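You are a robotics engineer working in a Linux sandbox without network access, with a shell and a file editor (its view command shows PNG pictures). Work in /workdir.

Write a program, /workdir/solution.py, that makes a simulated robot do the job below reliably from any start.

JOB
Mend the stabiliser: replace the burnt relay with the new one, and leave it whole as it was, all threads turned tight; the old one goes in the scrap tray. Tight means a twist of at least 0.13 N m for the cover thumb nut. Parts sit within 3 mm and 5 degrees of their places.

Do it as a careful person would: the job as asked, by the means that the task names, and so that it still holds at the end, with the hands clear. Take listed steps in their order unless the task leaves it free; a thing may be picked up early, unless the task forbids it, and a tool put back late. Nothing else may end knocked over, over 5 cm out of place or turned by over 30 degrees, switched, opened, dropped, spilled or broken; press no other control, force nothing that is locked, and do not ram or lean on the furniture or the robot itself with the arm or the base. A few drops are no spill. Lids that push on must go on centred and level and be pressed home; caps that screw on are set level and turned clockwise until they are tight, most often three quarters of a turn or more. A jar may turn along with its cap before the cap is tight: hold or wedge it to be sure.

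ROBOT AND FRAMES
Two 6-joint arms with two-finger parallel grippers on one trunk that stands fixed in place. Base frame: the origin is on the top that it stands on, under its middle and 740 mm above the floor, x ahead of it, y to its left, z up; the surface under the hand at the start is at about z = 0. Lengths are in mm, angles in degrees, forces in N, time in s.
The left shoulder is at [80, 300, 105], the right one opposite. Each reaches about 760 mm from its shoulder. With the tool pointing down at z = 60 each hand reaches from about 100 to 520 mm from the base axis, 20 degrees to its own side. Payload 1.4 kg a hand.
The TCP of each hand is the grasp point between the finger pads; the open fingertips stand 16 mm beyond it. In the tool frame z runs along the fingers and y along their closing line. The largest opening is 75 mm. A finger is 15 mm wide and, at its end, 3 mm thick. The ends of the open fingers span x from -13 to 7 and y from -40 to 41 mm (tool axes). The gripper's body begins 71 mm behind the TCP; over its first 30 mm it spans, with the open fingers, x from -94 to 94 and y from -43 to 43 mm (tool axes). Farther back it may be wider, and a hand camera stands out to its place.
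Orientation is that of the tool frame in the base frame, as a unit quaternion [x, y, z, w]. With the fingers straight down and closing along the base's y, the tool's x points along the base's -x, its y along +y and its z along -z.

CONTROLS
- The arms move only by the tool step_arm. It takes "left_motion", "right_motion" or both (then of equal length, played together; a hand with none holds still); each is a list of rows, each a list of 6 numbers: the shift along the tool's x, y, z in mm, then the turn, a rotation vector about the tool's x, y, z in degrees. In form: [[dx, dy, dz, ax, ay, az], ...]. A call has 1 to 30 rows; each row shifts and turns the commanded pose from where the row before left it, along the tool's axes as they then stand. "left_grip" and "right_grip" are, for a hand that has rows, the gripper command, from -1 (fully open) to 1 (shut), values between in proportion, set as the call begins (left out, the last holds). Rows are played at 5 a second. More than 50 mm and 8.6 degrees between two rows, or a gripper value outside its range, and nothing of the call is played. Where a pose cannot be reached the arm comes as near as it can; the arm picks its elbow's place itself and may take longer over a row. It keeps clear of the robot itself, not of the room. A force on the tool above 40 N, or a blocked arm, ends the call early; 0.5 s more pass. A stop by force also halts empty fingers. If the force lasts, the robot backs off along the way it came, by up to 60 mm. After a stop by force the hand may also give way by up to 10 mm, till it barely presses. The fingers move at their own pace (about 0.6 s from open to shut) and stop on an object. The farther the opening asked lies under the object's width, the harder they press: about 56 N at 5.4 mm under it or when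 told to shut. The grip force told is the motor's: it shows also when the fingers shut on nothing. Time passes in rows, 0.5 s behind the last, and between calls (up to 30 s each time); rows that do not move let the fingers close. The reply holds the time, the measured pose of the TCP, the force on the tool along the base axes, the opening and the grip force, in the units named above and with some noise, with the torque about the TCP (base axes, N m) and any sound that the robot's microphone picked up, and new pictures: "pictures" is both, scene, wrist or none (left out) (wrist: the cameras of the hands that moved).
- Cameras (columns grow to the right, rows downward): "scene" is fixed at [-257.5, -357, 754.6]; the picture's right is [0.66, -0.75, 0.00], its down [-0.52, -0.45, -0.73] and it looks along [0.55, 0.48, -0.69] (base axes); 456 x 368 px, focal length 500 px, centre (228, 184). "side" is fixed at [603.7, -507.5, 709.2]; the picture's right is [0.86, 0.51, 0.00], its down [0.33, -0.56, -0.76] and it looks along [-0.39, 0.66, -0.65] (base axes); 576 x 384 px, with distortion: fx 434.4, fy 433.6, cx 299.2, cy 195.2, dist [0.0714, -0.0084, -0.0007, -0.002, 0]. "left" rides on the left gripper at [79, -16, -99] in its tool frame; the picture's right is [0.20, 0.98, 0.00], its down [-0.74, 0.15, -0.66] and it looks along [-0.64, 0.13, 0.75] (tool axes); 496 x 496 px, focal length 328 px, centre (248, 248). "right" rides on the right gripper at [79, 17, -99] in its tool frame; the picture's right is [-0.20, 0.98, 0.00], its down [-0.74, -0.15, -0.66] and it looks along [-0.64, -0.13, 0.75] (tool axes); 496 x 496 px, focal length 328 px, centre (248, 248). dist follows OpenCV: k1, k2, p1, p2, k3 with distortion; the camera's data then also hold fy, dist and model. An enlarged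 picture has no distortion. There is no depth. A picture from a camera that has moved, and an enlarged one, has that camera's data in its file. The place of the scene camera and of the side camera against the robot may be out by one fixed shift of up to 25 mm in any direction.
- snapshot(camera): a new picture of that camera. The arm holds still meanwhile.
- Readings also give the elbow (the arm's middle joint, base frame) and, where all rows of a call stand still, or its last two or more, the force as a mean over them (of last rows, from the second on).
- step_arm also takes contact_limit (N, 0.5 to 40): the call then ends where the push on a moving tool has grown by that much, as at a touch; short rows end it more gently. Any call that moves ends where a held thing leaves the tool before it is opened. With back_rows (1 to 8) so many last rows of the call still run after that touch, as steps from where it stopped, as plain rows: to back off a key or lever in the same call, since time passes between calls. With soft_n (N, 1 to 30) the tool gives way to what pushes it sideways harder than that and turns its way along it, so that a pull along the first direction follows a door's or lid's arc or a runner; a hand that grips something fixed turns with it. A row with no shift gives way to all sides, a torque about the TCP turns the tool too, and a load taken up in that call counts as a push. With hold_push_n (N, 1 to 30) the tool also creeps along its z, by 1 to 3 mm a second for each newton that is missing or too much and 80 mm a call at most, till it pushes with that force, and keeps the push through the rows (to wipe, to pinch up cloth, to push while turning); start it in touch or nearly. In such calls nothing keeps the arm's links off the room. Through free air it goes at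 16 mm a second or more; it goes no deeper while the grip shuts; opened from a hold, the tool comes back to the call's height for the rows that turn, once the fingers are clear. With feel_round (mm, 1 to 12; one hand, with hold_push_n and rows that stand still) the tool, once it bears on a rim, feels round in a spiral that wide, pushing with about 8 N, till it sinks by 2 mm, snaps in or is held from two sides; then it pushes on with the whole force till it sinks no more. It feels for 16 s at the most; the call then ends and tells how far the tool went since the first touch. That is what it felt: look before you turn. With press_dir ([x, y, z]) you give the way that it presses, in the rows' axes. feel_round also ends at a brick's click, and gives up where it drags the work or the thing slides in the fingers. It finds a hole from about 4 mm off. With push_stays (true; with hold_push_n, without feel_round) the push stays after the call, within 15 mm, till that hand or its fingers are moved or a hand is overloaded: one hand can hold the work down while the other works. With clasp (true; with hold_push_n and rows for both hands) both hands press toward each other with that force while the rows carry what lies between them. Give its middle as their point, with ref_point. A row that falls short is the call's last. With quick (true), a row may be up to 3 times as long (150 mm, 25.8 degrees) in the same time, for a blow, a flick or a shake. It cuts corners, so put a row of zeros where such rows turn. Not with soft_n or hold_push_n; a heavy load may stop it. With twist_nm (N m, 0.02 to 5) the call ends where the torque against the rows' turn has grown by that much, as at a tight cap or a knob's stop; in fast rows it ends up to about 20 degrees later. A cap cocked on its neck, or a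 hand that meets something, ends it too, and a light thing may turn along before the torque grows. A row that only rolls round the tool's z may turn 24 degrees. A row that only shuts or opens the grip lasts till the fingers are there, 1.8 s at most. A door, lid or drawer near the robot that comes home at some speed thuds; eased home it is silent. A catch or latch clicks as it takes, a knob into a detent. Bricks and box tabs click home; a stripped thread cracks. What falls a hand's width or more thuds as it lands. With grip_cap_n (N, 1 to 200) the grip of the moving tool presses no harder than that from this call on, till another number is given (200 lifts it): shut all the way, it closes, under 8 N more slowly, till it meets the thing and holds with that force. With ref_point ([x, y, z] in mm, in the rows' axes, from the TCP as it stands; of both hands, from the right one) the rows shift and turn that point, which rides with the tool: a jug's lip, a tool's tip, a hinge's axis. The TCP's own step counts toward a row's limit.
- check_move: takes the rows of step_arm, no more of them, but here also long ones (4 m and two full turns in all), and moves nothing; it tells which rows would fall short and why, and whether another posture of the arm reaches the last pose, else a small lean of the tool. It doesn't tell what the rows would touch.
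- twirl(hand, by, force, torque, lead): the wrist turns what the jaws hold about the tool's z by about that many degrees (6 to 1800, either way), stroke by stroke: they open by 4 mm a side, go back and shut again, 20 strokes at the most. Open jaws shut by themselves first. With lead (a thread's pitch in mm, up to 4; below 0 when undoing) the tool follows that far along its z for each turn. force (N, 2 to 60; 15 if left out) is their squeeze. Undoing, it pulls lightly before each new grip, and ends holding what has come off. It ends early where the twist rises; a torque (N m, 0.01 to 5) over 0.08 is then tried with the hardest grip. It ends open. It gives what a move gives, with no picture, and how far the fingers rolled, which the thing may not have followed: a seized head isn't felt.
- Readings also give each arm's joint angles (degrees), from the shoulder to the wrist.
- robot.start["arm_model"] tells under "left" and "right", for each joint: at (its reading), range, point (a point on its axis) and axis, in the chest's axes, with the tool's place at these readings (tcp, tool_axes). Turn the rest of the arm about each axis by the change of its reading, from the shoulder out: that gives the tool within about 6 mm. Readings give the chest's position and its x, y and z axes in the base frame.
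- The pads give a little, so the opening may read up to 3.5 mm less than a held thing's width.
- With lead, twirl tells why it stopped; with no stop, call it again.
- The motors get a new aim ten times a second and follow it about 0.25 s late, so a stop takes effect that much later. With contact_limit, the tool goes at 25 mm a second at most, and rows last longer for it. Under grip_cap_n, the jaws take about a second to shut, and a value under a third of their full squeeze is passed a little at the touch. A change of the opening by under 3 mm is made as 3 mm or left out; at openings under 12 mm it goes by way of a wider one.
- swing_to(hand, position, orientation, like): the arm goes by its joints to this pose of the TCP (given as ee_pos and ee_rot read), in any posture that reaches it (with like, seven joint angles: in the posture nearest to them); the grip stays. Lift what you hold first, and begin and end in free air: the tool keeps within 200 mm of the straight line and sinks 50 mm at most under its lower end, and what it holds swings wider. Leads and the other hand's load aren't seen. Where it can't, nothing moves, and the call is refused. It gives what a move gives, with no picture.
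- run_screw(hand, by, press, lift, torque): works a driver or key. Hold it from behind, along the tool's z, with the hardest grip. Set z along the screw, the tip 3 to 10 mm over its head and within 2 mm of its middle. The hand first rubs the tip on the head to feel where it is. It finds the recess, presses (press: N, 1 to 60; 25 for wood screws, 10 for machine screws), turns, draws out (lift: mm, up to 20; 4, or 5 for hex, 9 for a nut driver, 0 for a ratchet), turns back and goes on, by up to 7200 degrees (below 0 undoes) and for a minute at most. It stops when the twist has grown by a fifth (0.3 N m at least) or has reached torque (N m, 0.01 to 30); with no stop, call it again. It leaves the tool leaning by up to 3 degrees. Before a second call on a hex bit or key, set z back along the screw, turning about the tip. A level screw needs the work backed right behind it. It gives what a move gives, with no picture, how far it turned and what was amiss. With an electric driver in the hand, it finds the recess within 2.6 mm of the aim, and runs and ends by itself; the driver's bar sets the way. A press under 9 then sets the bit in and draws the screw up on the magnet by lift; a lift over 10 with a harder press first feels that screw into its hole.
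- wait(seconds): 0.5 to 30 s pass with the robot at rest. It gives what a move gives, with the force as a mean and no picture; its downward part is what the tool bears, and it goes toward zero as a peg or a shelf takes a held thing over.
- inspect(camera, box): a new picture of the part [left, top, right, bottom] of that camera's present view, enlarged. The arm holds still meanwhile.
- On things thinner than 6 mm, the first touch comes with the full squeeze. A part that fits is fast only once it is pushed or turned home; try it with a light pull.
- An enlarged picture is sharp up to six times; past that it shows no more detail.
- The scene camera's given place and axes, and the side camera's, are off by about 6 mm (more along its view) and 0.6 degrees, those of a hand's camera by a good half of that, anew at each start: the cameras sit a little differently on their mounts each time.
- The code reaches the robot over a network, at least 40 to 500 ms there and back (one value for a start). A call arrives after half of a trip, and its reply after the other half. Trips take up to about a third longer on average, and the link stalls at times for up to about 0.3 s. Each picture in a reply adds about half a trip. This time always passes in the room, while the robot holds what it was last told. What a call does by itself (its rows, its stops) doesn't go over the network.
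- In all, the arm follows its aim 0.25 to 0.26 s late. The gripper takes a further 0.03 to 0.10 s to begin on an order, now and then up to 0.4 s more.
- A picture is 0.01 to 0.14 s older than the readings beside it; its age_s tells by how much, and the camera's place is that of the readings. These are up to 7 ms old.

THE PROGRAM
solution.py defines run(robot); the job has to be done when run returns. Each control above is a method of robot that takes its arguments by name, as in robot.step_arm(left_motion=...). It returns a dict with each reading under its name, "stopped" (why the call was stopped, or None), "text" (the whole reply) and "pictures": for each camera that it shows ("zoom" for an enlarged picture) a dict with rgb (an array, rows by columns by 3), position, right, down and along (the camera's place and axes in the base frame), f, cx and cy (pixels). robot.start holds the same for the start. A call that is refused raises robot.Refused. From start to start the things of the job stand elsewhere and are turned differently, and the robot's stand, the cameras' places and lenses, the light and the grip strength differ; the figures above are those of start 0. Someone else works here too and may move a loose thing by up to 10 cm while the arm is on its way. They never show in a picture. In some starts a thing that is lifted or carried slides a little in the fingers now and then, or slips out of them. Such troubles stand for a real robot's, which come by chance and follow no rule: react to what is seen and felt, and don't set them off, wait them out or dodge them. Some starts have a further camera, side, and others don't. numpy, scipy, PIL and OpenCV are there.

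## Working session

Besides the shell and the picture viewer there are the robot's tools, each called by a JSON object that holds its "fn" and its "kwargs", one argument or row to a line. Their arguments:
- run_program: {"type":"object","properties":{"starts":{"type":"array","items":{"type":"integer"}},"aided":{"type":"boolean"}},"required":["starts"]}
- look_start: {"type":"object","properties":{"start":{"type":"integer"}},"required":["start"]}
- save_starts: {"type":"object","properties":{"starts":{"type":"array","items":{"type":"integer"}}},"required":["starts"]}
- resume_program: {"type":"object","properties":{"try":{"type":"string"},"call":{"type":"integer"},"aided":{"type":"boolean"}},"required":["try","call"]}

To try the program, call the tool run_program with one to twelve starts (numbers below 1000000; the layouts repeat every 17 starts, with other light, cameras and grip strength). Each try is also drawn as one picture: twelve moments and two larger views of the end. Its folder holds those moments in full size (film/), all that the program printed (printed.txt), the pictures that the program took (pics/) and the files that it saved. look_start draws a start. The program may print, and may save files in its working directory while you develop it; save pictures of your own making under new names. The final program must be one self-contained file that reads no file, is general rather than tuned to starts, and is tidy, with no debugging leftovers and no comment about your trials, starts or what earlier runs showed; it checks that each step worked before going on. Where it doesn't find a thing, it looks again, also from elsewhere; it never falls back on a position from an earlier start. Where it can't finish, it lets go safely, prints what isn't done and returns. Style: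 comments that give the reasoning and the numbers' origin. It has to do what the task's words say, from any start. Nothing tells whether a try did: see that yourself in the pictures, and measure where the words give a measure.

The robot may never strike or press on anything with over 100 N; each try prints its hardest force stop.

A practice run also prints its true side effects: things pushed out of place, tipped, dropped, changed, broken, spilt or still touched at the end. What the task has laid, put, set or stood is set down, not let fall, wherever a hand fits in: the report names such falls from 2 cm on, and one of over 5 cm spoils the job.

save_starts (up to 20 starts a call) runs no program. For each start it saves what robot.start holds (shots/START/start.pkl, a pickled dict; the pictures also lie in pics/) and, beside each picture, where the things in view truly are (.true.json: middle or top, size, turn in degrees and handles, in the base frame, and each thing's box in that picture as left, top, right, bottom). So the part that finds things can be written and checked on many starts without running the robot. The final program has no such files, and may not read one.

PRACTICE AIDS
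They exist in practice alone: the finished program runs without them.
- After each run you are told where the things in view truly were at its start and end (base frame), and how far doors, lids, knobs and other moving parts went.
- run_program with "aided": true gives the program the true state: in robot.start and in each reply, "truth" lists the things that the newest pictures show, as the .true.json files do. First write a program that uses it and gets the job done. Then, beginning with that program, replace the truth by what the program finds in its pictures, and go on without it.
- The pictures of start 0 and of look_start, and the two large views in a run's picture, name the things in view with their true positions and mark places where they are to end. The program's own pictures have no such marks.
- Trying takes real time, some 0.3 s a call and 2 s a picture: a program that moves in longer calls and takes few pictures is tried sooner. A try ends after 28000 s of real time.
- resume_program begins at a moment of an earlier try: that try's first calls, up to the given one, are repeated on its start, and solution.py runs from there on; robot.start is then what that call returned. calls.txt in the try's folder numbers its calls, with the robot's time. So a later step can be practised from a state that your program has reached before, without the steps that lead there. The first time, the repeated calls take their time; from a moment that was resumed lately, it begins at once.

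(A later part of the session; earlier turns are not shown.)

View /workdir/v/a.png

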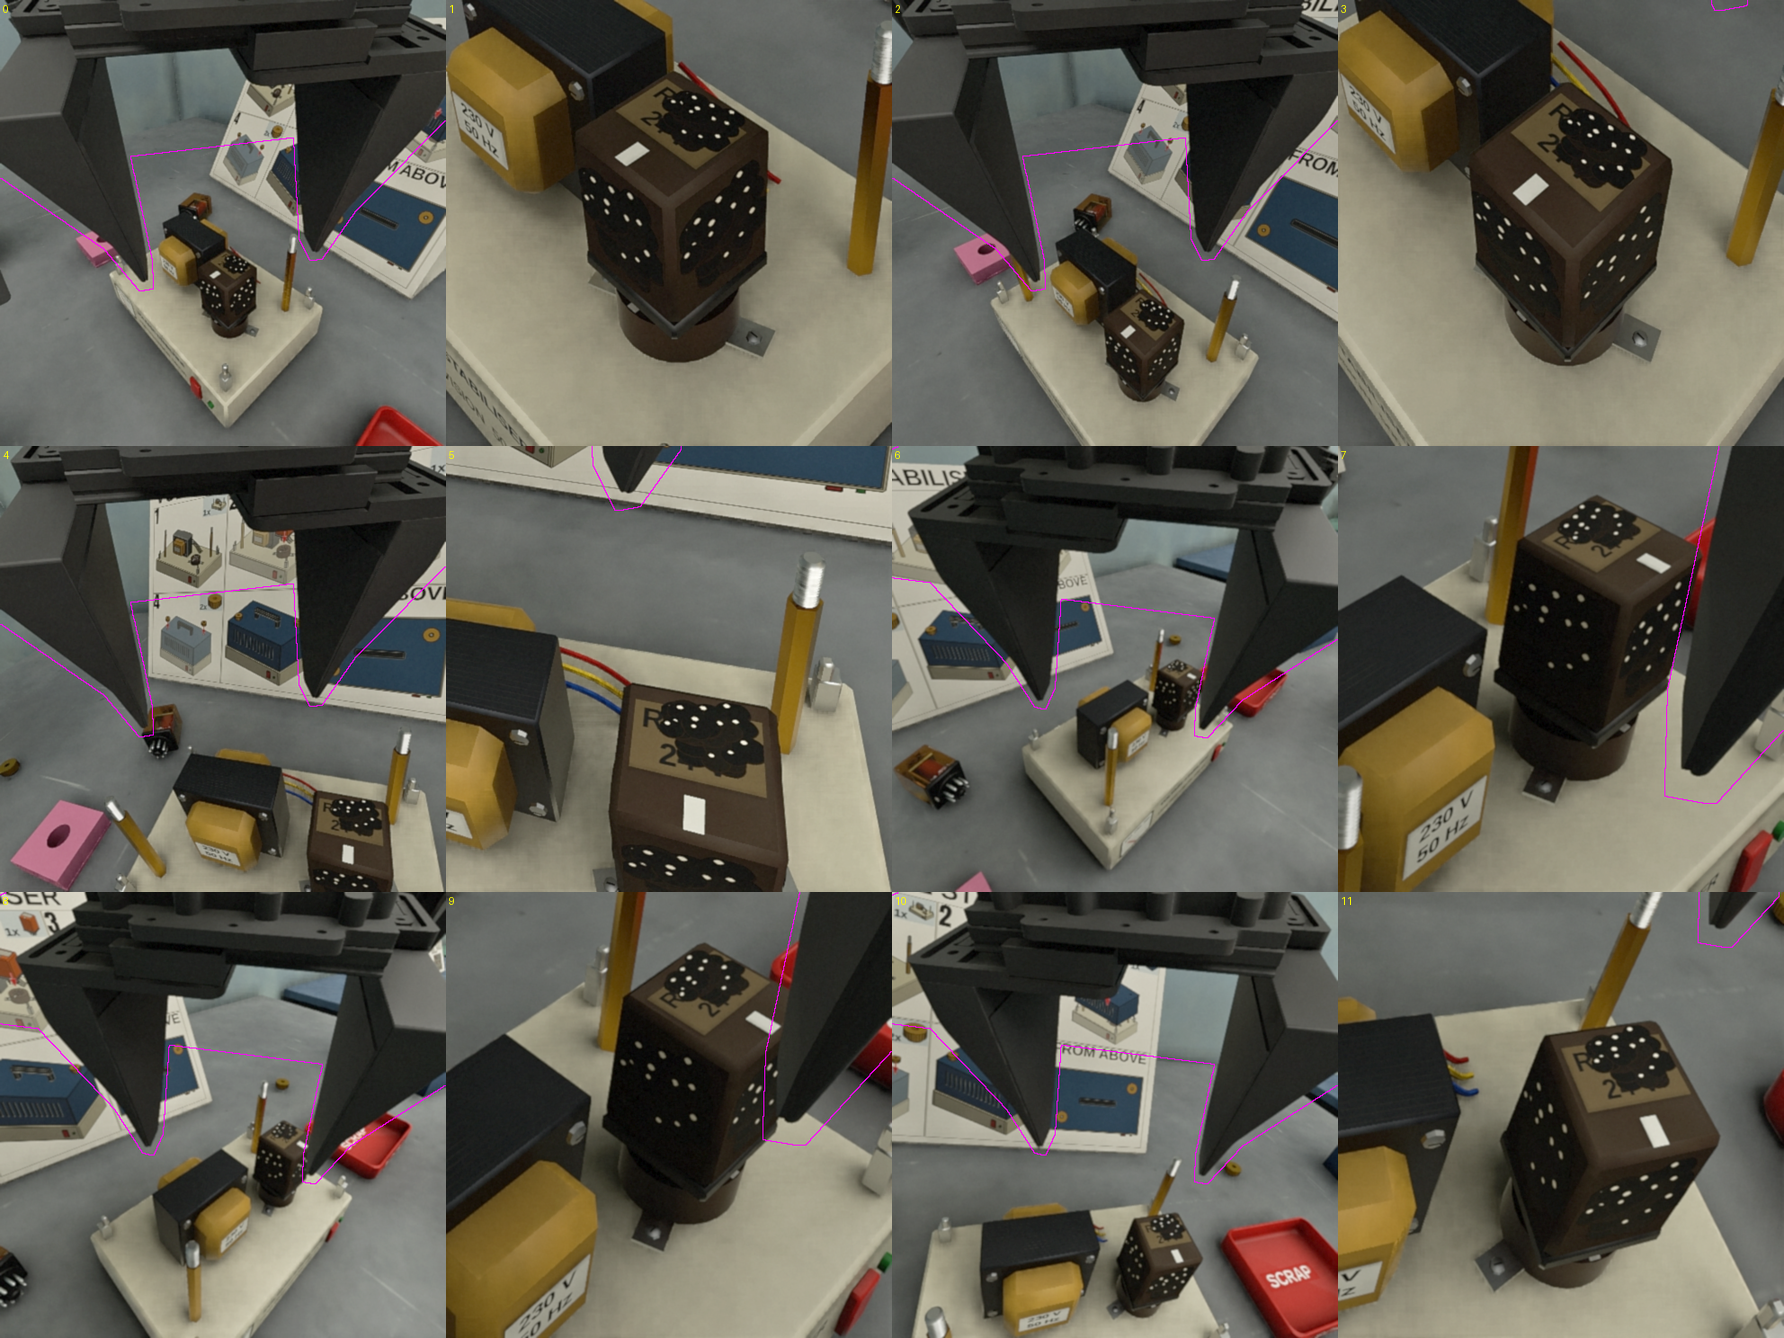

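```bash
cd /workdir; ls; ls src x runs; cat src/a_geom.py src/b_vision.py
```

```text
M.pkl
__pycache__
dev.py
finger.pkl
kin.py
mk.sh
mont.py
pics
runs
shots
solution.py
src
start0
t1.py
t2.pkl
t2.py
t3.py
t4.py
t5.py
t6.py
t7.py
t8.py
v
viz.py
x
runs:
002_start13
003_start0
004_start0
005_start0
005_start3
005_start7
005_start9
006_start0
007_start0
008_start0
009_start0

src:
a_geom.py
b_vision.py
c_shapes.py
d_arm.py
z_dbg.py

x:
common.py
e1.py
e2.py
e3.py
e4.py
lib0.py
import cv2
import numpy as np
from scipy import ndimage
from scipy.optimize import least_squares
from scipy.spatial.transform import Rotation

# ---------------------------------------------------------------- geometry
# Poses are 4 x 4 matrices, lengths are in mm and angles in degrees.

EX, EY, EZ = np.eye(3)


def unit(v):
    v = np.asarray(v, float)
    return v / (np.linalg.norm(v, axis=-1, keepdims=True) + 1e-12)


def turn(vector):
    return cv2.Rodrigues(np.radians(np.asarray(vector, float)))[0]


def rotvec(R):
    return np.degrees(Rotation.from_matrix(R[:3, :3]).as_rotvec())


def pose(p=(0, 0, 0), R=np.eye(3)):
    T = np.eye(4)
    T[:3, :3], T[:3, 3] = R[:3, :3], p
    return T


def shift(x=0.0, y=0.0, z=0.0):
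    return pose((x, y, z))


def spin(x=0.0, y=0.0, z=0.0):
    return pose(R=turn((x, y, z)))


def screw(d):
    """The pose with shift d[:3] and rotation vector d[3:]."""
    return pose(d[:3], turn(d[3:]))


def unscrew(T):
    return np.r_[T[:3, 3], rotvec(T)]


def inv(T):
    return pose(-T[:3, :3].T @ T[:3, 3], T[:3, :3].T)


def carry(T, X):
    return np.asarray(X, float) @ T[:3, :3].T + T[:3, 3]


def heading(v):
    return np.degrees(np.arctan2(v[1], v[0]))


def bearing(angle):
    return np.array([np.cos(np.radians(angle)), np.sin(np.radians(angle)), 0.0])


def wrap(angle, period=360.0):
    return (angle + period / 2) % period - period / 2


def between(a, b):
    return np.degrees(np.arccos(np.clip(unit(a) @ unit(b), -1, 1)))


# ------------------------------------------------------- pictures and edges

class View:
    """A picture with its pinhole camera; T takes camera axes to the base frame."""

    def __init__(self, picture):
        self.rgb = cv2.GaussianBlur(picture["rgb"].astype(np.float32), (0, 0), 0.6)
        self.h, self.w = self.rgb.shape[:2]
        self.f = picture["f"]
        # The given centre counts from the picture's corner, numpy from the first pixel's middle.
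        self.c = np.array([picture["cx"], picture["cy"]]) - 0.5
        if picture.get("dist") is not None:
            K = np.array([[self.f, 0, self.c[0]], [0, picture.get("fy", self.f), self.c[1]], [0, 0, 1]])
            square = K.copy()
            square[1, 1] = self.f
            self.rgb = cv2.undistort(self.rgb, K, np.array(picture["dist"], float), None, square)
        axes = np.array([picture["right"], picture["down"], picture["along"]], float).T
        self.T = pose(picture["position"], Rotation.from_matrix(axes).as_matrix())
        self.hidden = np.zeros((self.h, self.w), np.uint8)

    def pixel(self, Xc):
        return Xc[..., :2] / np.maximum(Xc[..., 2:], 1e-3) * self.f + self.c

    def project(self, X):
        return self.pixel(carry(inv(self.T), X))

    def ray(self, uv):
        d = (np.asarray(uv, float) - self.c) / self.f
        return np.concatenate([d, np.ones(d.shape[:-1] + (1,))], -1) @ self.T[:3, :3].T

    def on_level(self, uv, z):
        d = self.ray(uv)
        return self.T[:3, 3] + d * ((z - self.T[2, 3]) / np.minimum(d[..., 2:], -1e-6))

    def shows(self, uv, margin=2):
        u, v = uv[..., 0], uv[..., 1]
        ok = (u > margin) & (v > margin) & (u < self.w - 1 - margin) & (v < self.h - 1 - margin)
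        return ok & (self.hidden[np.clip(v, 0, self.h - 1).astype(int), np.clip(u, 0, self.w - 1).astype(int)] == 0)

    def colour(self, uv):
        uv = np.asarray(uv, np.float32)
        flat = uv.reshape(-1, uv.shape[-2], 2) if uv.ndim > 2 else uv.reshape(-1, 1, 2)
        out = cv2.remap(self.rgb, flat[..., 0], flat[..., 1], cv2.INTER_LINEAR, borderMode=cv2.BORDER_REPLICATE)
        return out.reshape(uv.shape[:-1] + (3,))


# What an edge's inner side has more of than its outer side, as weights on the logarithms of red,
# green and blue. Ratios of colours don't change with the light's strength or the camera's cast.
ANY = (0.0, 0.0, 0.0)
BLUE = (-0.9, 0.0, 0.9)
YELLOW = (0.7, 0.2, -0.9)
RED = (1.2, -1.2, 0.0)
DARK = (-0.4, -0.4, -0.4)
LIGHT = (0.4, 0.4, 0.4)


def edge(points, tangents, inward, cue=ANY, weight=1.0):
    """Edge samples as rows: place, direction, a way to the inner side, colour cue, weight."""
    n = len(points)
    columns = [points, unit(tangents), inward, cue]
    return np.c_[tuple(np.broadcast_to(c, (n, 3)) for c in columns) + (np.full(n, weight),)]


def line(a, b, inward=EZ, cue=ANY, weight=1.0, step=4.0):
    a, b = np.asarray(a, float), np.asarray(b, float)
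    n = max(2, int(np.linalg.norm(b - a) / step))
    return edge(a + np.outer((np.arange(n) + 0.5) / n, b - a), b - a, inward, cue, weight)


def ring(centre, radius, cue=ANY, weight=1.0, n=24, towards=None):
    """A level circle, or its half that lies towards the given direction."""
    a = np.arange(n) * 2 * np.pi / n
    out = np.c_[np.cos(a), np.sin(a), np.zeros(n)]
    if towards is not None:
        out = out[out @ unit([towards[0], towards[1], 0]) > 0.15]
    return edge(centre + radius * out, np.cross(EZ, out), -out, cue, weight)


def rod(eye, centre, radius, low, high, cue=ANY, weight=1.0, step=3.0):
    """The two outlines of an upright cylinder."""
    gap = np.r_[eye[:2] - centre[:2], 0]
    angle = np.degrees(np.arccos(min(1.0, radius / max(np.linalg.norm(gap), 1e-6))))
    sides = [bearing(heading(gap) + s * angle) for s in (-1, 1)]
    foot = np.r_[centre[:2], 0]
    return np.vstack([line(foot + radius * s + low * EZ, foot + radius * s + high * EZ, -s, cue, weight, step)
                      for s in sides])


def block(eye, low, high, cue=ANY, weight=1.0, crease=0.5, step=4.0, skip=()):
    """The edges of a box that show from eye: outlines with the cue, creases with none.
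    skip names faces, as (axis, 0 or 1), whose edges are left out."""
    corner = np.array([low, high], float)
    faces = [(a, s) for a in range(3) for s in (0, 1)]
    seen = {(a, s): (eye[a] - corner[s, a]) * (2 * s - 1) > 0 for a, s in faces}
    rows = [np.zeros((0, 13))]
    for f in faces:
        for g in faces:
            if f[0] < g[0] and (seen[f] or seen[g]) and f not in skip and g not in skip:
                ends = corner.copy()
                ends[:, f[0]], ends[:, g[0]] = corner[f[1], f[0]], corner[g[1], g[0]]
                inward = np.eye(3)[f[0]] * (1 - 2 * f[1]) + np.eye(3)[g[0]] * (1 - 2 * g[1])
                if seen[f] != seen[g]:
                    rows.append(line(*ends, inward, cue, weight, step))
                elif crease:
                    rows.append(line(*ends, inward, ANY, weight * crease, step))
    return np.vstack(rows)


def unhidden(edges, eye, *boxes):
    """Drops the samples whose line of sight crosses one of the boxes (low, high)."""
    for low, high in boxes:
        d = eye - edges[:, :3]
        d = np.where(abs(d) < 1e-9, 1e-9, d)
        a, b = (np.add(low, 0.2) - edges[:, :3]) / d, (np.add(high, -0.2) - edges[:, :3]) / d
        enter, leave = np.minimum(a, b).max(1), np.maximum(a, b).min(1)
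        edges = edges[(enter > leave) | (leave < 0) | (enter > 1)]
    return edges


def edge_profiles(view, T, edges, reach):
    """For an object at T in camera axes: how much each sample's surroundings look like its edge,
    up to reach pixels to either side, and how the sample moves with a screw of the object."""
    X = carry(T, edges[:, :3])
    uv = view.pixel(X)
    along = view.pixel(X + 0.01 * edges[:, 3:6] @ T[:3, :3].T) - uv
    keep = (X[:, 2] > 20) & view.shows(uv) & (np.linalg.norm(along, axis=1) * X[:, 2] > 0.002 * view.f)
    edges, X, uv, along = edges[keep], X[keep], uv[keep], unit(along[keep])
    if not len(edges):
        return None
    normal = along[:, ::-1] * [1, -1]
    inward = view.pixel(X + 0.01 * edges[:, 6:9] @ T[:3, :3].T) - uv
    normal *= np.where((normal * inward).sum(1) < 0, -1, 1)[:, None]
    at = uv[:, None] + np.arange(-reach - 1, reach + 2)[None, :, None] * normal[:, None]
    strip = sum(view.colour(at + k * along[:, None]) for k in (-1.5, 0, 1.5)) / 3
    slope = (strip[:, 2:] - strip[:, :-2]) / 2
    # Adding 12 grey levels keeps the grain of dark parts from counting as contrast.
    contrast = slope / (ndimage.uniform_filter1d(strip, 7, axis=1)[:, 1:-1] + 12)
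    cue = edges[:, None, 9:12]
    score = np.where(cue.any(2), (contrast * cue).sum(2), np.sqrt((contrast ** 2).mean(2)))
    score = np.maximum(score, 0) * view.shows(at[:, 1:-1], 1)
    g = np.c_[normal, -(normal * X[:, :2]).sum(1) / X[:, 2]] * (view.f / X[:, 2:]) @ T[:3, :3]
    J = np.c_[g, np.cross(edges[:, :3], g) * np.pi / 180]
    return score, np.linalg.norm(slope, axis=2), J, edges[:, 12], uv, normal


def edge_offsets(score, steep, gate):
    """The best edge near each sample: its offset in pixels and how far it can be trusted."""
    n, width = score.shape
    rows, offsets = np.arange(n), np.arange(width) - width // 2
    strength = score / (score + 0.05)
    peak = np.zeros_like(score, bool)
    peak[:, 2:-2] = (score[:, 2:-2] >= score[:, 1:-3]) & (score[:, 2:-2] > score[:, 3:-1])
    merit = peak * strength * np.exp(-0.5 * (offsets / gate) ** 2)
    k = np.clip(merit.argmax(1), 2, width - 3)
    trust = np.where((merit.max(1) > 0) & (score[rows, k] > 0.012), strength[rows, k], 0.0)
    # The place comes from the plain slope, which doesn't lean to the darker side as contrast does.
    k = k - 1 + np.stack([steep[rows, k + i] for i in (-1, 0, 1)], 1).argmax(1)
    a, b, c = (steep[rows, k + i] for i in (-1, 0, 1))
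    return offsets[k] + np.clip(0.5 * (a - c) / np.minimum(a - 2 * b + c, -1e-6), -0.7, 0.7), trust


class Fit:
    """An object's pose T with the share of its edges that were found there (quality), their
    number, and the covariance of a screw applied in the object's own axes."""

    def __init__(self, T, quality=0.0, count=0, cov=None):
        self.T, self.quality, self.count, self.cov = T, quality, count, cov


def fit_edges(views, shape, T, spread, search=True):
    """Moves the pose T until the edges shape(eye) lie on edges in the views.
    spread holds the pose's uncertainty: six standard deviations, or their covariance."""
    spread = np.asarray(spread, float)
    cov = np.diag(spread ** 2) if spread.ndim == 1 else spread
    root = np.linalg.cholesky(cov + 1e-8 * np.eye(6))
    start = T

    def gather(reach):
        parts = []
        for view in views:
            local = inv(view.T) @ T
            parts.append(edge_profiles(view, local, shape(inv(local)[:3, 3]), reach))
        parts = [p for p in parts if p is not None]
        return [np.concatenate(c) for c in zip(*parts)] if parts else None

    found = gather(6)
    if found is None:
        return Fit(T)
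    if search:
        # The offsets are nearly linear in the screw, so thousands of poses can be scored by
        # looking up profiles taken once. The profiles get sharper as the swarm contracts.
        rng = np.random.default_rng(0)
        reach = int(np.clip(3 * np.median(np.linalg.norm(found[2] @ root, axis=1)) + 6, 8, 110))
        score, _, J, weight = gather(reach)[:4]
        strength, A, rows = score / (score + 0.05), J @ root, np.arange(len(J))[:, None]
        swarm = rng.normal(size=(3000, 6)) * 1.2
        for blur in np.geomspace(max(reach / 9, 1.5), 1.0, 9):
            ramp = np.exp(-0.5 * (np.arange(-int(3 * blur), int(3 * blur) + 1) / blur) ** 2)
            near = np.exp(ndimage.grey_dilation(np.log(strength + 1e-3), structure=np.log(ramp)[None]))
            near[:, [0, -1]] = 0.15
            index = np.clip(np.rint(A @ swarm.T) + reach, 0, 2 * reach).astype(int)
            merit = weight @ near[rows, index] / weight.sum() - 0.003 * (swarm ** 2).sum(1)
            elite = swarm[np.argsort(-merit)[:40]]
            jitter = np.linalg.cholesky(np.linalg.inv(A.T @ A / len(A) / (0.55 * blur) ** 2 + 4 * np.eye(6)))
            swarm = np.vstack([elite, np.repeat(elite, 30, 0) + rng.normal(size=(1200, 6)) @ jitter.T])
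        T = T @ screw(root @ elite[0])
    for gate in (4.0, 3.0, 2.0, 1.5, 1.5):
        found = gather(10)
        if found is None:
            return Fit(T)
        score, steep, J, weight = found[:4]
        offset, trust = edge_offsets(score, steep, gate)
        prior, step = np.linalg.inv(root @ root.T), np.zeros(6)
        for _ in range(5):
            # Neighbouring samples err alike, so each counts as if it were good to 1 pixel only.
            w = weight * trust / (1 + ((offset - J @ step) / (0.4 * gate)) ** 2) ** 2
            H = J.T @ (w[:, None] * J) + prior
            step = np.linalg.solve(H, J.T @ (w * offset) - prior @ unscrew(inv(start) @ T))
        T = T @ screw(step)
    good = (trust > 0) & (abs(offset - J @ step) < 1.2)
    return Fit(T, weight[good].sum() / weight.sum(), int(good.sum()), np.linalg.inv(H))
```

```bash
cd /workdir; cat src/c_shapes.py src/d_arm.py
```

```text
# ------------------------------------------------------------------ shapes
# Sizes were measured by fitting these outlines to many pictures. The stabiliser's frame lies on
# the table under its middle; x points from its front panel to its back, y along its length.

COVER_BOX = ((-60.9, -93, 45.6), (60.9, 93, 122))
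HANDLE_BOX = ((-5.5, -39, 141), (5.5, 39, 151))
STUDS = (np.array([-36.0, 72, 0]), np.array([36.0, -72, 0]))
COVER_TOP, STUD_TOP, NUT_HEIGHT, NUT_RADIUS = 122.0, 133.0, 13.0, 11.2


def cover_shape(eye, nuts=()):
    rows = [block(eye, *COVER_BOX, BLUE, 1, 0.4, step=5)]
    rows += [ring(STUDS[i] + (COVER_TOP + NUT_HEIGHT - 0.15) * EZ, NUT_RADIUS, YELLOW) for i in nuts]
    handle = block(eye, *HANDLE_BOX, np.negative(BLUE), 0.5, 0, step=5)
    return np.vstack([unhidden(np.vstack(rows), eye, HANDLE_BOX), handle])


def closed_shape(eye):
    return cover_shape(eye, (0, 1))


def nut_shape(eye):
    """A thumb nut, with the origin in the middle of its underside."""
    top = (NUT_HEIGHT - 0.15) * EZ
    return np.vstack([ring(top, NUT_RADIUS, YELLOW, n=48)])


# The fingers' outlines as the left hand's camera sees them (the right hand is its mirror image):
# which finger, whether the edge is its back, and the two ends as x, way out from the pad, z.
FINGER_EDGES = (
    (-1, True, (6.17, 2.68, 14.78), (6.16, 7.21, -9.86)),
    (-1, True, (6.46, 6.40, -9.86), (6.39, 24.82, -53.1)),
    (-1, False, (-3.99, -0.98, 14.0), (-56.87, 2.85, -40.94)),
    (1, True, (6.55, 3.36, 10.97), (6.53, 8.66, -18.8)),
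    (1, True, (6.77, 9.70, -18.8), (6.35, 22.25, -48.21)),
    (1, False, (-4.88, -0.41, 13.81), (-51.25, 2.24, -36.91)),
    (1, False, (7.85, 0.23, 14.15), (-3.9, 0.2, 14.38)),
)
# Hulls that hide things from the camera: a finger (as above) and the rail that carries both.
FINGER_HULLS = (
    ((8, -1, 16.5), (-5, -1, 16.5), (8, 3.5, 16.5), (-5, 3.5, 16.5), (8, 9, -14), (8, -1, -14), (-30, 0, -14)),
    ((8, 8, -12), (8, -1, -12), (-28, 0, -12), (8, 28, -56), (8, 0, -56), (-72, 2, -56), (-72, 28, -56)),
)


def finger_points(points, finger, opening, mirror):
    points = np.array(points, float)
    points[:, 1] = mirror * finger * (points[:, 1] + opening / 2)
    return points


def finger_shape(opening, mirror):
    rows = []
    for finger, back, a, b in FINGER_EDGES:
        a, b = finger_points([a, b], finger, opening, mirror)
        inward = mirror * finger * (-EY if back else EY)
        rows.append(line(a + 0.1 * (b - a), b - 0.1 * (b - a), inward, DARK, 1, 1.5 if b[2] > -20 else 3))
    return np.vstack(rows)


# -------------------------------------------------------------------- arms

class Stuck(Exception):
    """A step that can't be finished; the text tells what went wrong."""


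def tool_axes(yaw, tilt=0.0, roll=0.0):
    """Fingers down, tipped by tilt towards the heading yaw and rolled about themselves."""
    return turn(yaw * EZ) @ turn(-tilt * EY) @ np.diag([-1.0, 1, -1]) @ turn(roll * EZ)


class Arm:
    """One arm. self.T is where its fingers truly are: the reading, corrected by the joints' zero
    errors, which calibrate() finds from pictures."""

    def __init__(self, robot, side):
        self.robot, self.side = robot, side
        self.mirror = 1 if side == "left" else -1
        start = robot.start
        model = start["arm_model"][side]
        self.joints = [i for i, (low, high) in enumerate(model["range"]) if high > low]
        chest = pose(start["chest position"], np.array(start["chest axes"]).T)
        self.home = np.array(model["at"])[self.joints]
        self.limits = np.array(model["range"])[self.joints]
        self.points = carry(chest, np.array(model["point"])[self.joints])
        self.axes = unit(np.array(model["axis"])[self.joints] @ chest[:3, :3].T)
        self.tool = chest @ pose(model["tcp"], Rotation.from_matrix(np.array(model["tool_axes"]).T).as_matrix())
        self.base = self.points[0] * [1, 1, 0]
        # The fingers meet 1.5 mm to the side of the TCP that the readings give.
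        self.pads = shift(0, -1.5 * self.mirror, 0)
        self.zero = np.zeros(6)
        self.note(start)
        self.given_mount = inv(self.read) @ View(start["pictures"][side]).T
        self.mount = inv(self.pads) @ self.given_mount

    # -- kinematics

    def chain(self, q):
        """The tool's pose, and a point and the direction of each joint's axis."""
        R, t, points, axes = np.eye(3), np.zeros(3), [], []
        for point, axis, angle in zip(self.points, self.axes, q - self.home):
            points.append(R @ point + t)
            axes.append(R @ axis)
            R = R @ turn(axis * angle)
            t = points[-1] - R @ point
        return pose(t, R) @ self.tool, np.array(points), np.array(axes)

    def true_pose(self, q, zero=None):
        return self.chain(q + (self.zero if zero is None else zero))[0] @ self.pads

    def solve(self, T, q=None, margin=1.0):
        """The joint readings that put the fingers at T, and by how many mm they miss it."""
        goal = T @ inv(self.pads)
        if q is None:
            q = self.home.copy()
            q[0] += self.axes[0, 2] * (heading(T[:3, 3] - self.base) - heading(self.tool[:3, 3] - self.base))
        low, high = self.limits[:, 0] + margin, self.limits[:, 1] - margin
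        q = np.clip(q, low, high)
        for _ in range(40):
            at, points, axes = self.chain(q + self.zero)
            # A turn counts like the shift that it causes 100 mm away.
            miss = np.r_[goal[:3, 3] - at[:3, 3], 100 * np.radians(rotvec(goal[:3, :3] @ at[:3, :3].T))]
            if np.linalg.norm(miss) < 0.02:
                break
            J = np.r_[np.cross(axes, at[:3, 3] - points).T, 100 * axes.T]
            pull = J.T @ miss
            J = J * ~(((q <= low) & (pull < 0)) | ((q >= high) & (pull > 0)))
            dq = np.degrees(np.linalg.solve(J.T @ J + 9 * np.eye(6), J.T @ miss))
            if abs(dq).max() < 0.003:
                break
            q = np.clip(q + dq * min(1, 30 / abs(dq).max()), low, high)
        return q, np.linalg.norm(miss)

    # -- readings

    def note(self, reply):
        key = self.side + "_"
        self.reply = reply
        self.read = pose(reply[key + "ee_pos"], Rotation.from_quat(reply[key + "ee_rot"]).as_matrix())
        self.q = np.array(reply[key + "joint angles"])[self.joints]
        self.force = np.array(reply.get(key + "mean force", reply[key + "force"]))
        self.opening, self.squeeze = reply[key + "opening"], reply[key + "grasp_force"]
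        return reply

    def error(self, zero=None):
        return self.true_pose(self.q, zero) @ inv(self.chain(self.q)[0])

    @property
    def T(self):
        return self.error() @ self.read

    @property
    def p(self):
        return self.T[:3, 3]

    # -- pictures

    def view_of(self, picture):
        view = View(picture)
        view.q, view.read = self.q, view.T @ inv(self.given_mount)
        view.tool = self.error() @ view.read
        view.T = view.tool @ self.mount
        for finger in (-1, 1):
            for hull in FINGER_HULLS:
                uv = view.project(carry(view.tool, finger_points(hull, finger, self.opening, self.mirror)))
                cv2.fillConvexPoly(view.hidden, cv2.convexHull(np.int32(uv)), 1)
        rail = [(x, y, z) for x in (-90, 20) for y in (-90, 90) for z in (-59, -75)]
        cv2.fillConvexPoly(view.hidden, cv2.convexHull(np.int32(view.project(carry(view.tool, rail)))), 1)
        grow = 2 * int(2 * view.f / 328) + 1
        view.hidden = cv2.dilate(view.hidden, np.ones((grow, grow), np.uint8))
        return view

    def look(self, at=None, radius=30.0):
        """A picture from the hand's camera; with at, an enlarged one of the ball around it."""
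        if at is None:
            return self.view_of(self.robot.snapshot(camera=self.side)["pictures"][self.side])
        whole = self.robot.start["pictures"][self.side]
        box = zoom_box(whole, carry(inv(self.T @ self.mount), at), radius)
        return self.view_of(self.robot.inspect(camera=self.side, box=box)["pictures"]["zoom"])

    # -- motion

    def play(self, rows, grip=None, **options):
        options[self.side + "_motion"] = np.round(rows, 3).tolist()
        if grip is not None:
            options[self.side + "_grip"] = float(np.clip(1 - grip / 37.5, -1, 1))
        return self.note(self.robot.step_arm(**options))["stopped"]

    def rest(self, rows=2, grip=None, **options):
        return self.play(np.zeros((rows, 6)), grip, **options)

    def follow(self, postures, **options):
        """Plays the rows that lead through these joint readings; tells why it stopped, if it did."""
        poses = [self.read] + [self.chain(q)[0] for q in postures]
        rows = [unscrew(inv(a) @ b) for a, b in zip(poses, poses[1:])]
        for i in range(0, len(rows), 30):
            stopped = self.play(rows[i:i + 30], **options)
            if stopped:
                return stopped
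        return None

    def straight(self, T, mm=20.0, degrees=6.0):
        """Joint readings along the straight way to T."""
        start, q, postures = self.T, self.q, []
        way, twist = T[:3, 3] - start[:3, 3], rotvec(inv(start) @ T)
        n = int(np.ceil(max(np.linalg.norm(way) / mm, np.linalg.norm(twist) / degrees, 1e-3)))
        for k in np.arange(1, n + 1) / n:
            q = self.solve(pose(start[:3, 3] + k * way, start[:3, :3] @ turn(k * twist)), q)[0]
            postures.append(q)
        return postures

    def move(self, T, tol=1.5, tries=4, mm=20.0, degrees=6.0, **options):
        """Goes straight to T. The joints' friction leaves the hand a few mm short, so the rest is
        sent again until the readings are within tol (mm, and half as many degrees)."""
        for _ in range(tries):
            postures = self.straight(T, mm, degrees)
            stopped = self.follow(postures, **options)
            if stopped:
                return stopped
            miss = unscrew(inv(self.read) @ self.chain(postures[-1])[0])
            if np.linalg.norm(miss[:3]) < tol and np.linalg.norm(miss[3:]) < max(tol / 2, 0.6):
                break
        return None

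    def sweep(self, goal):
        """Goes to the joint readings goal, all joints evenly."""
        a, b = self.chain(self.q)[0], self.chain(goal)[0]
        n = int(np.ceil(max(abs(goal - self.q).sum() / 14, abs(goal - self.q).max() / 4.5,
                            np.linalg.norm(rotvec(inv(a) @ b)) / 6, 1)))
        return self.follow(np.linspace(self.q, goal, n + 1)[1:])

    def facing(self, p, tilt=0.0, roll=0.0):
        """The pose at p with the fingers tipped away from this arm's base."""
        return pose(p, tool_axes(heading(np.asarray(p) - self.base), tilt, roll))

    def find_mount(self):
        """The camera sits up to 10 mm off its given place; the fingers' outlines tell how far."""
        view = self.look()
        view.hidden[:] = 0
        fit = fit_edges([view], lambda eye: finger_shape(self.opening, self.mirror), view.tool,
                        [4, 4, 4, 0.35, 0.35, 0.35])
        if fit.quality > 0.7:
            self.mount = inv(fit.T) @ view.T
        return fit


def zoom_box(picture, Xc, radius):
    """The box around a ball at Xc (camera axes), kept inside the picture and under 6 times."""
    h, w = picture["rgb"].shape[:2]
    half = np.clip(picture["f"] * radius / max(Xc[2], 1), min(h, w) / 12, min(h, w) / 2)
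    u, v = Xc[:2] / max(Xc[2], 1) * picture["f"] + [picture["cx"], picture["cy"]]
    u, v = np.clip(u, half, w - half), np.clip(v, half, h - half)
    return [int(u - half), int(v - half), int(u + half), int(v + half)]


def seen_from(view, T, mm, degrees, own=(0, 0, 0, 0, 0, 0)):
    """The uncertainty of a thing's pose T: its own, and that of the camera that shows it."""
    A = np.eye(6)
    A[:3, 3:] = np.cross(carry(inv(T), view.T[:3, 3]), np.eye(3)).T * np.pi / 180
    return A @ np.diag(np.repeat([mm, degrees], 3) ** 2.0) @ A.T + np.diag(np.square(own, dtype=float))


def calibrate(sights, guess):
    """Finds the joints' zero errors and the stabiliser's pose on the table from sights of it:
    (arm, view, fit). Zero errors are about 1 degree at the big joints and 2 at the wrist."""
    arms = list(dict.fromkeys(arm for arm, _, _ in sights))

    def place(x):
        return guess @ screw(np.r_[x[0], x[1], 0, 0, 0, x[2]])

    def residuals(x):
        out = [x[:3] / [30, 30, 10], x[3:] / np.tile([1, 1, 1, 2, 2, 2.5], len(arms))]
        for arm, view, fit in sights:
            zero = x[3:].reshape(-1, 6)[arms.index(arm)]
            camera = arm.true_pose(view.q, zero) @ inv(arm.chain(view.q)[0]) @ view.read @ arm.mount
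            # Play in the gears and sag leave about 0.6 mm and 0.15 degrees that no zero explains.
            root = np.linalg.cholesky(fit.cov + seen_from(view, fit.T, 0.6, 0.15))
            out.append(np.linalg.solve(root, unscrew(inv(fit.T) @ view.T @ inv(camera) @ place(x))))
        return np.concatenate(out)

    x = least_squares(residuals, np.r_[0, 0, 0, np.concatenate([arm.zero for arm in arms])], loss="soft_l1").x
    for arm, zero in zip(arms, x[3:].reshape(-1, 6)):
        arm.zero = zero
    return place(x)
```

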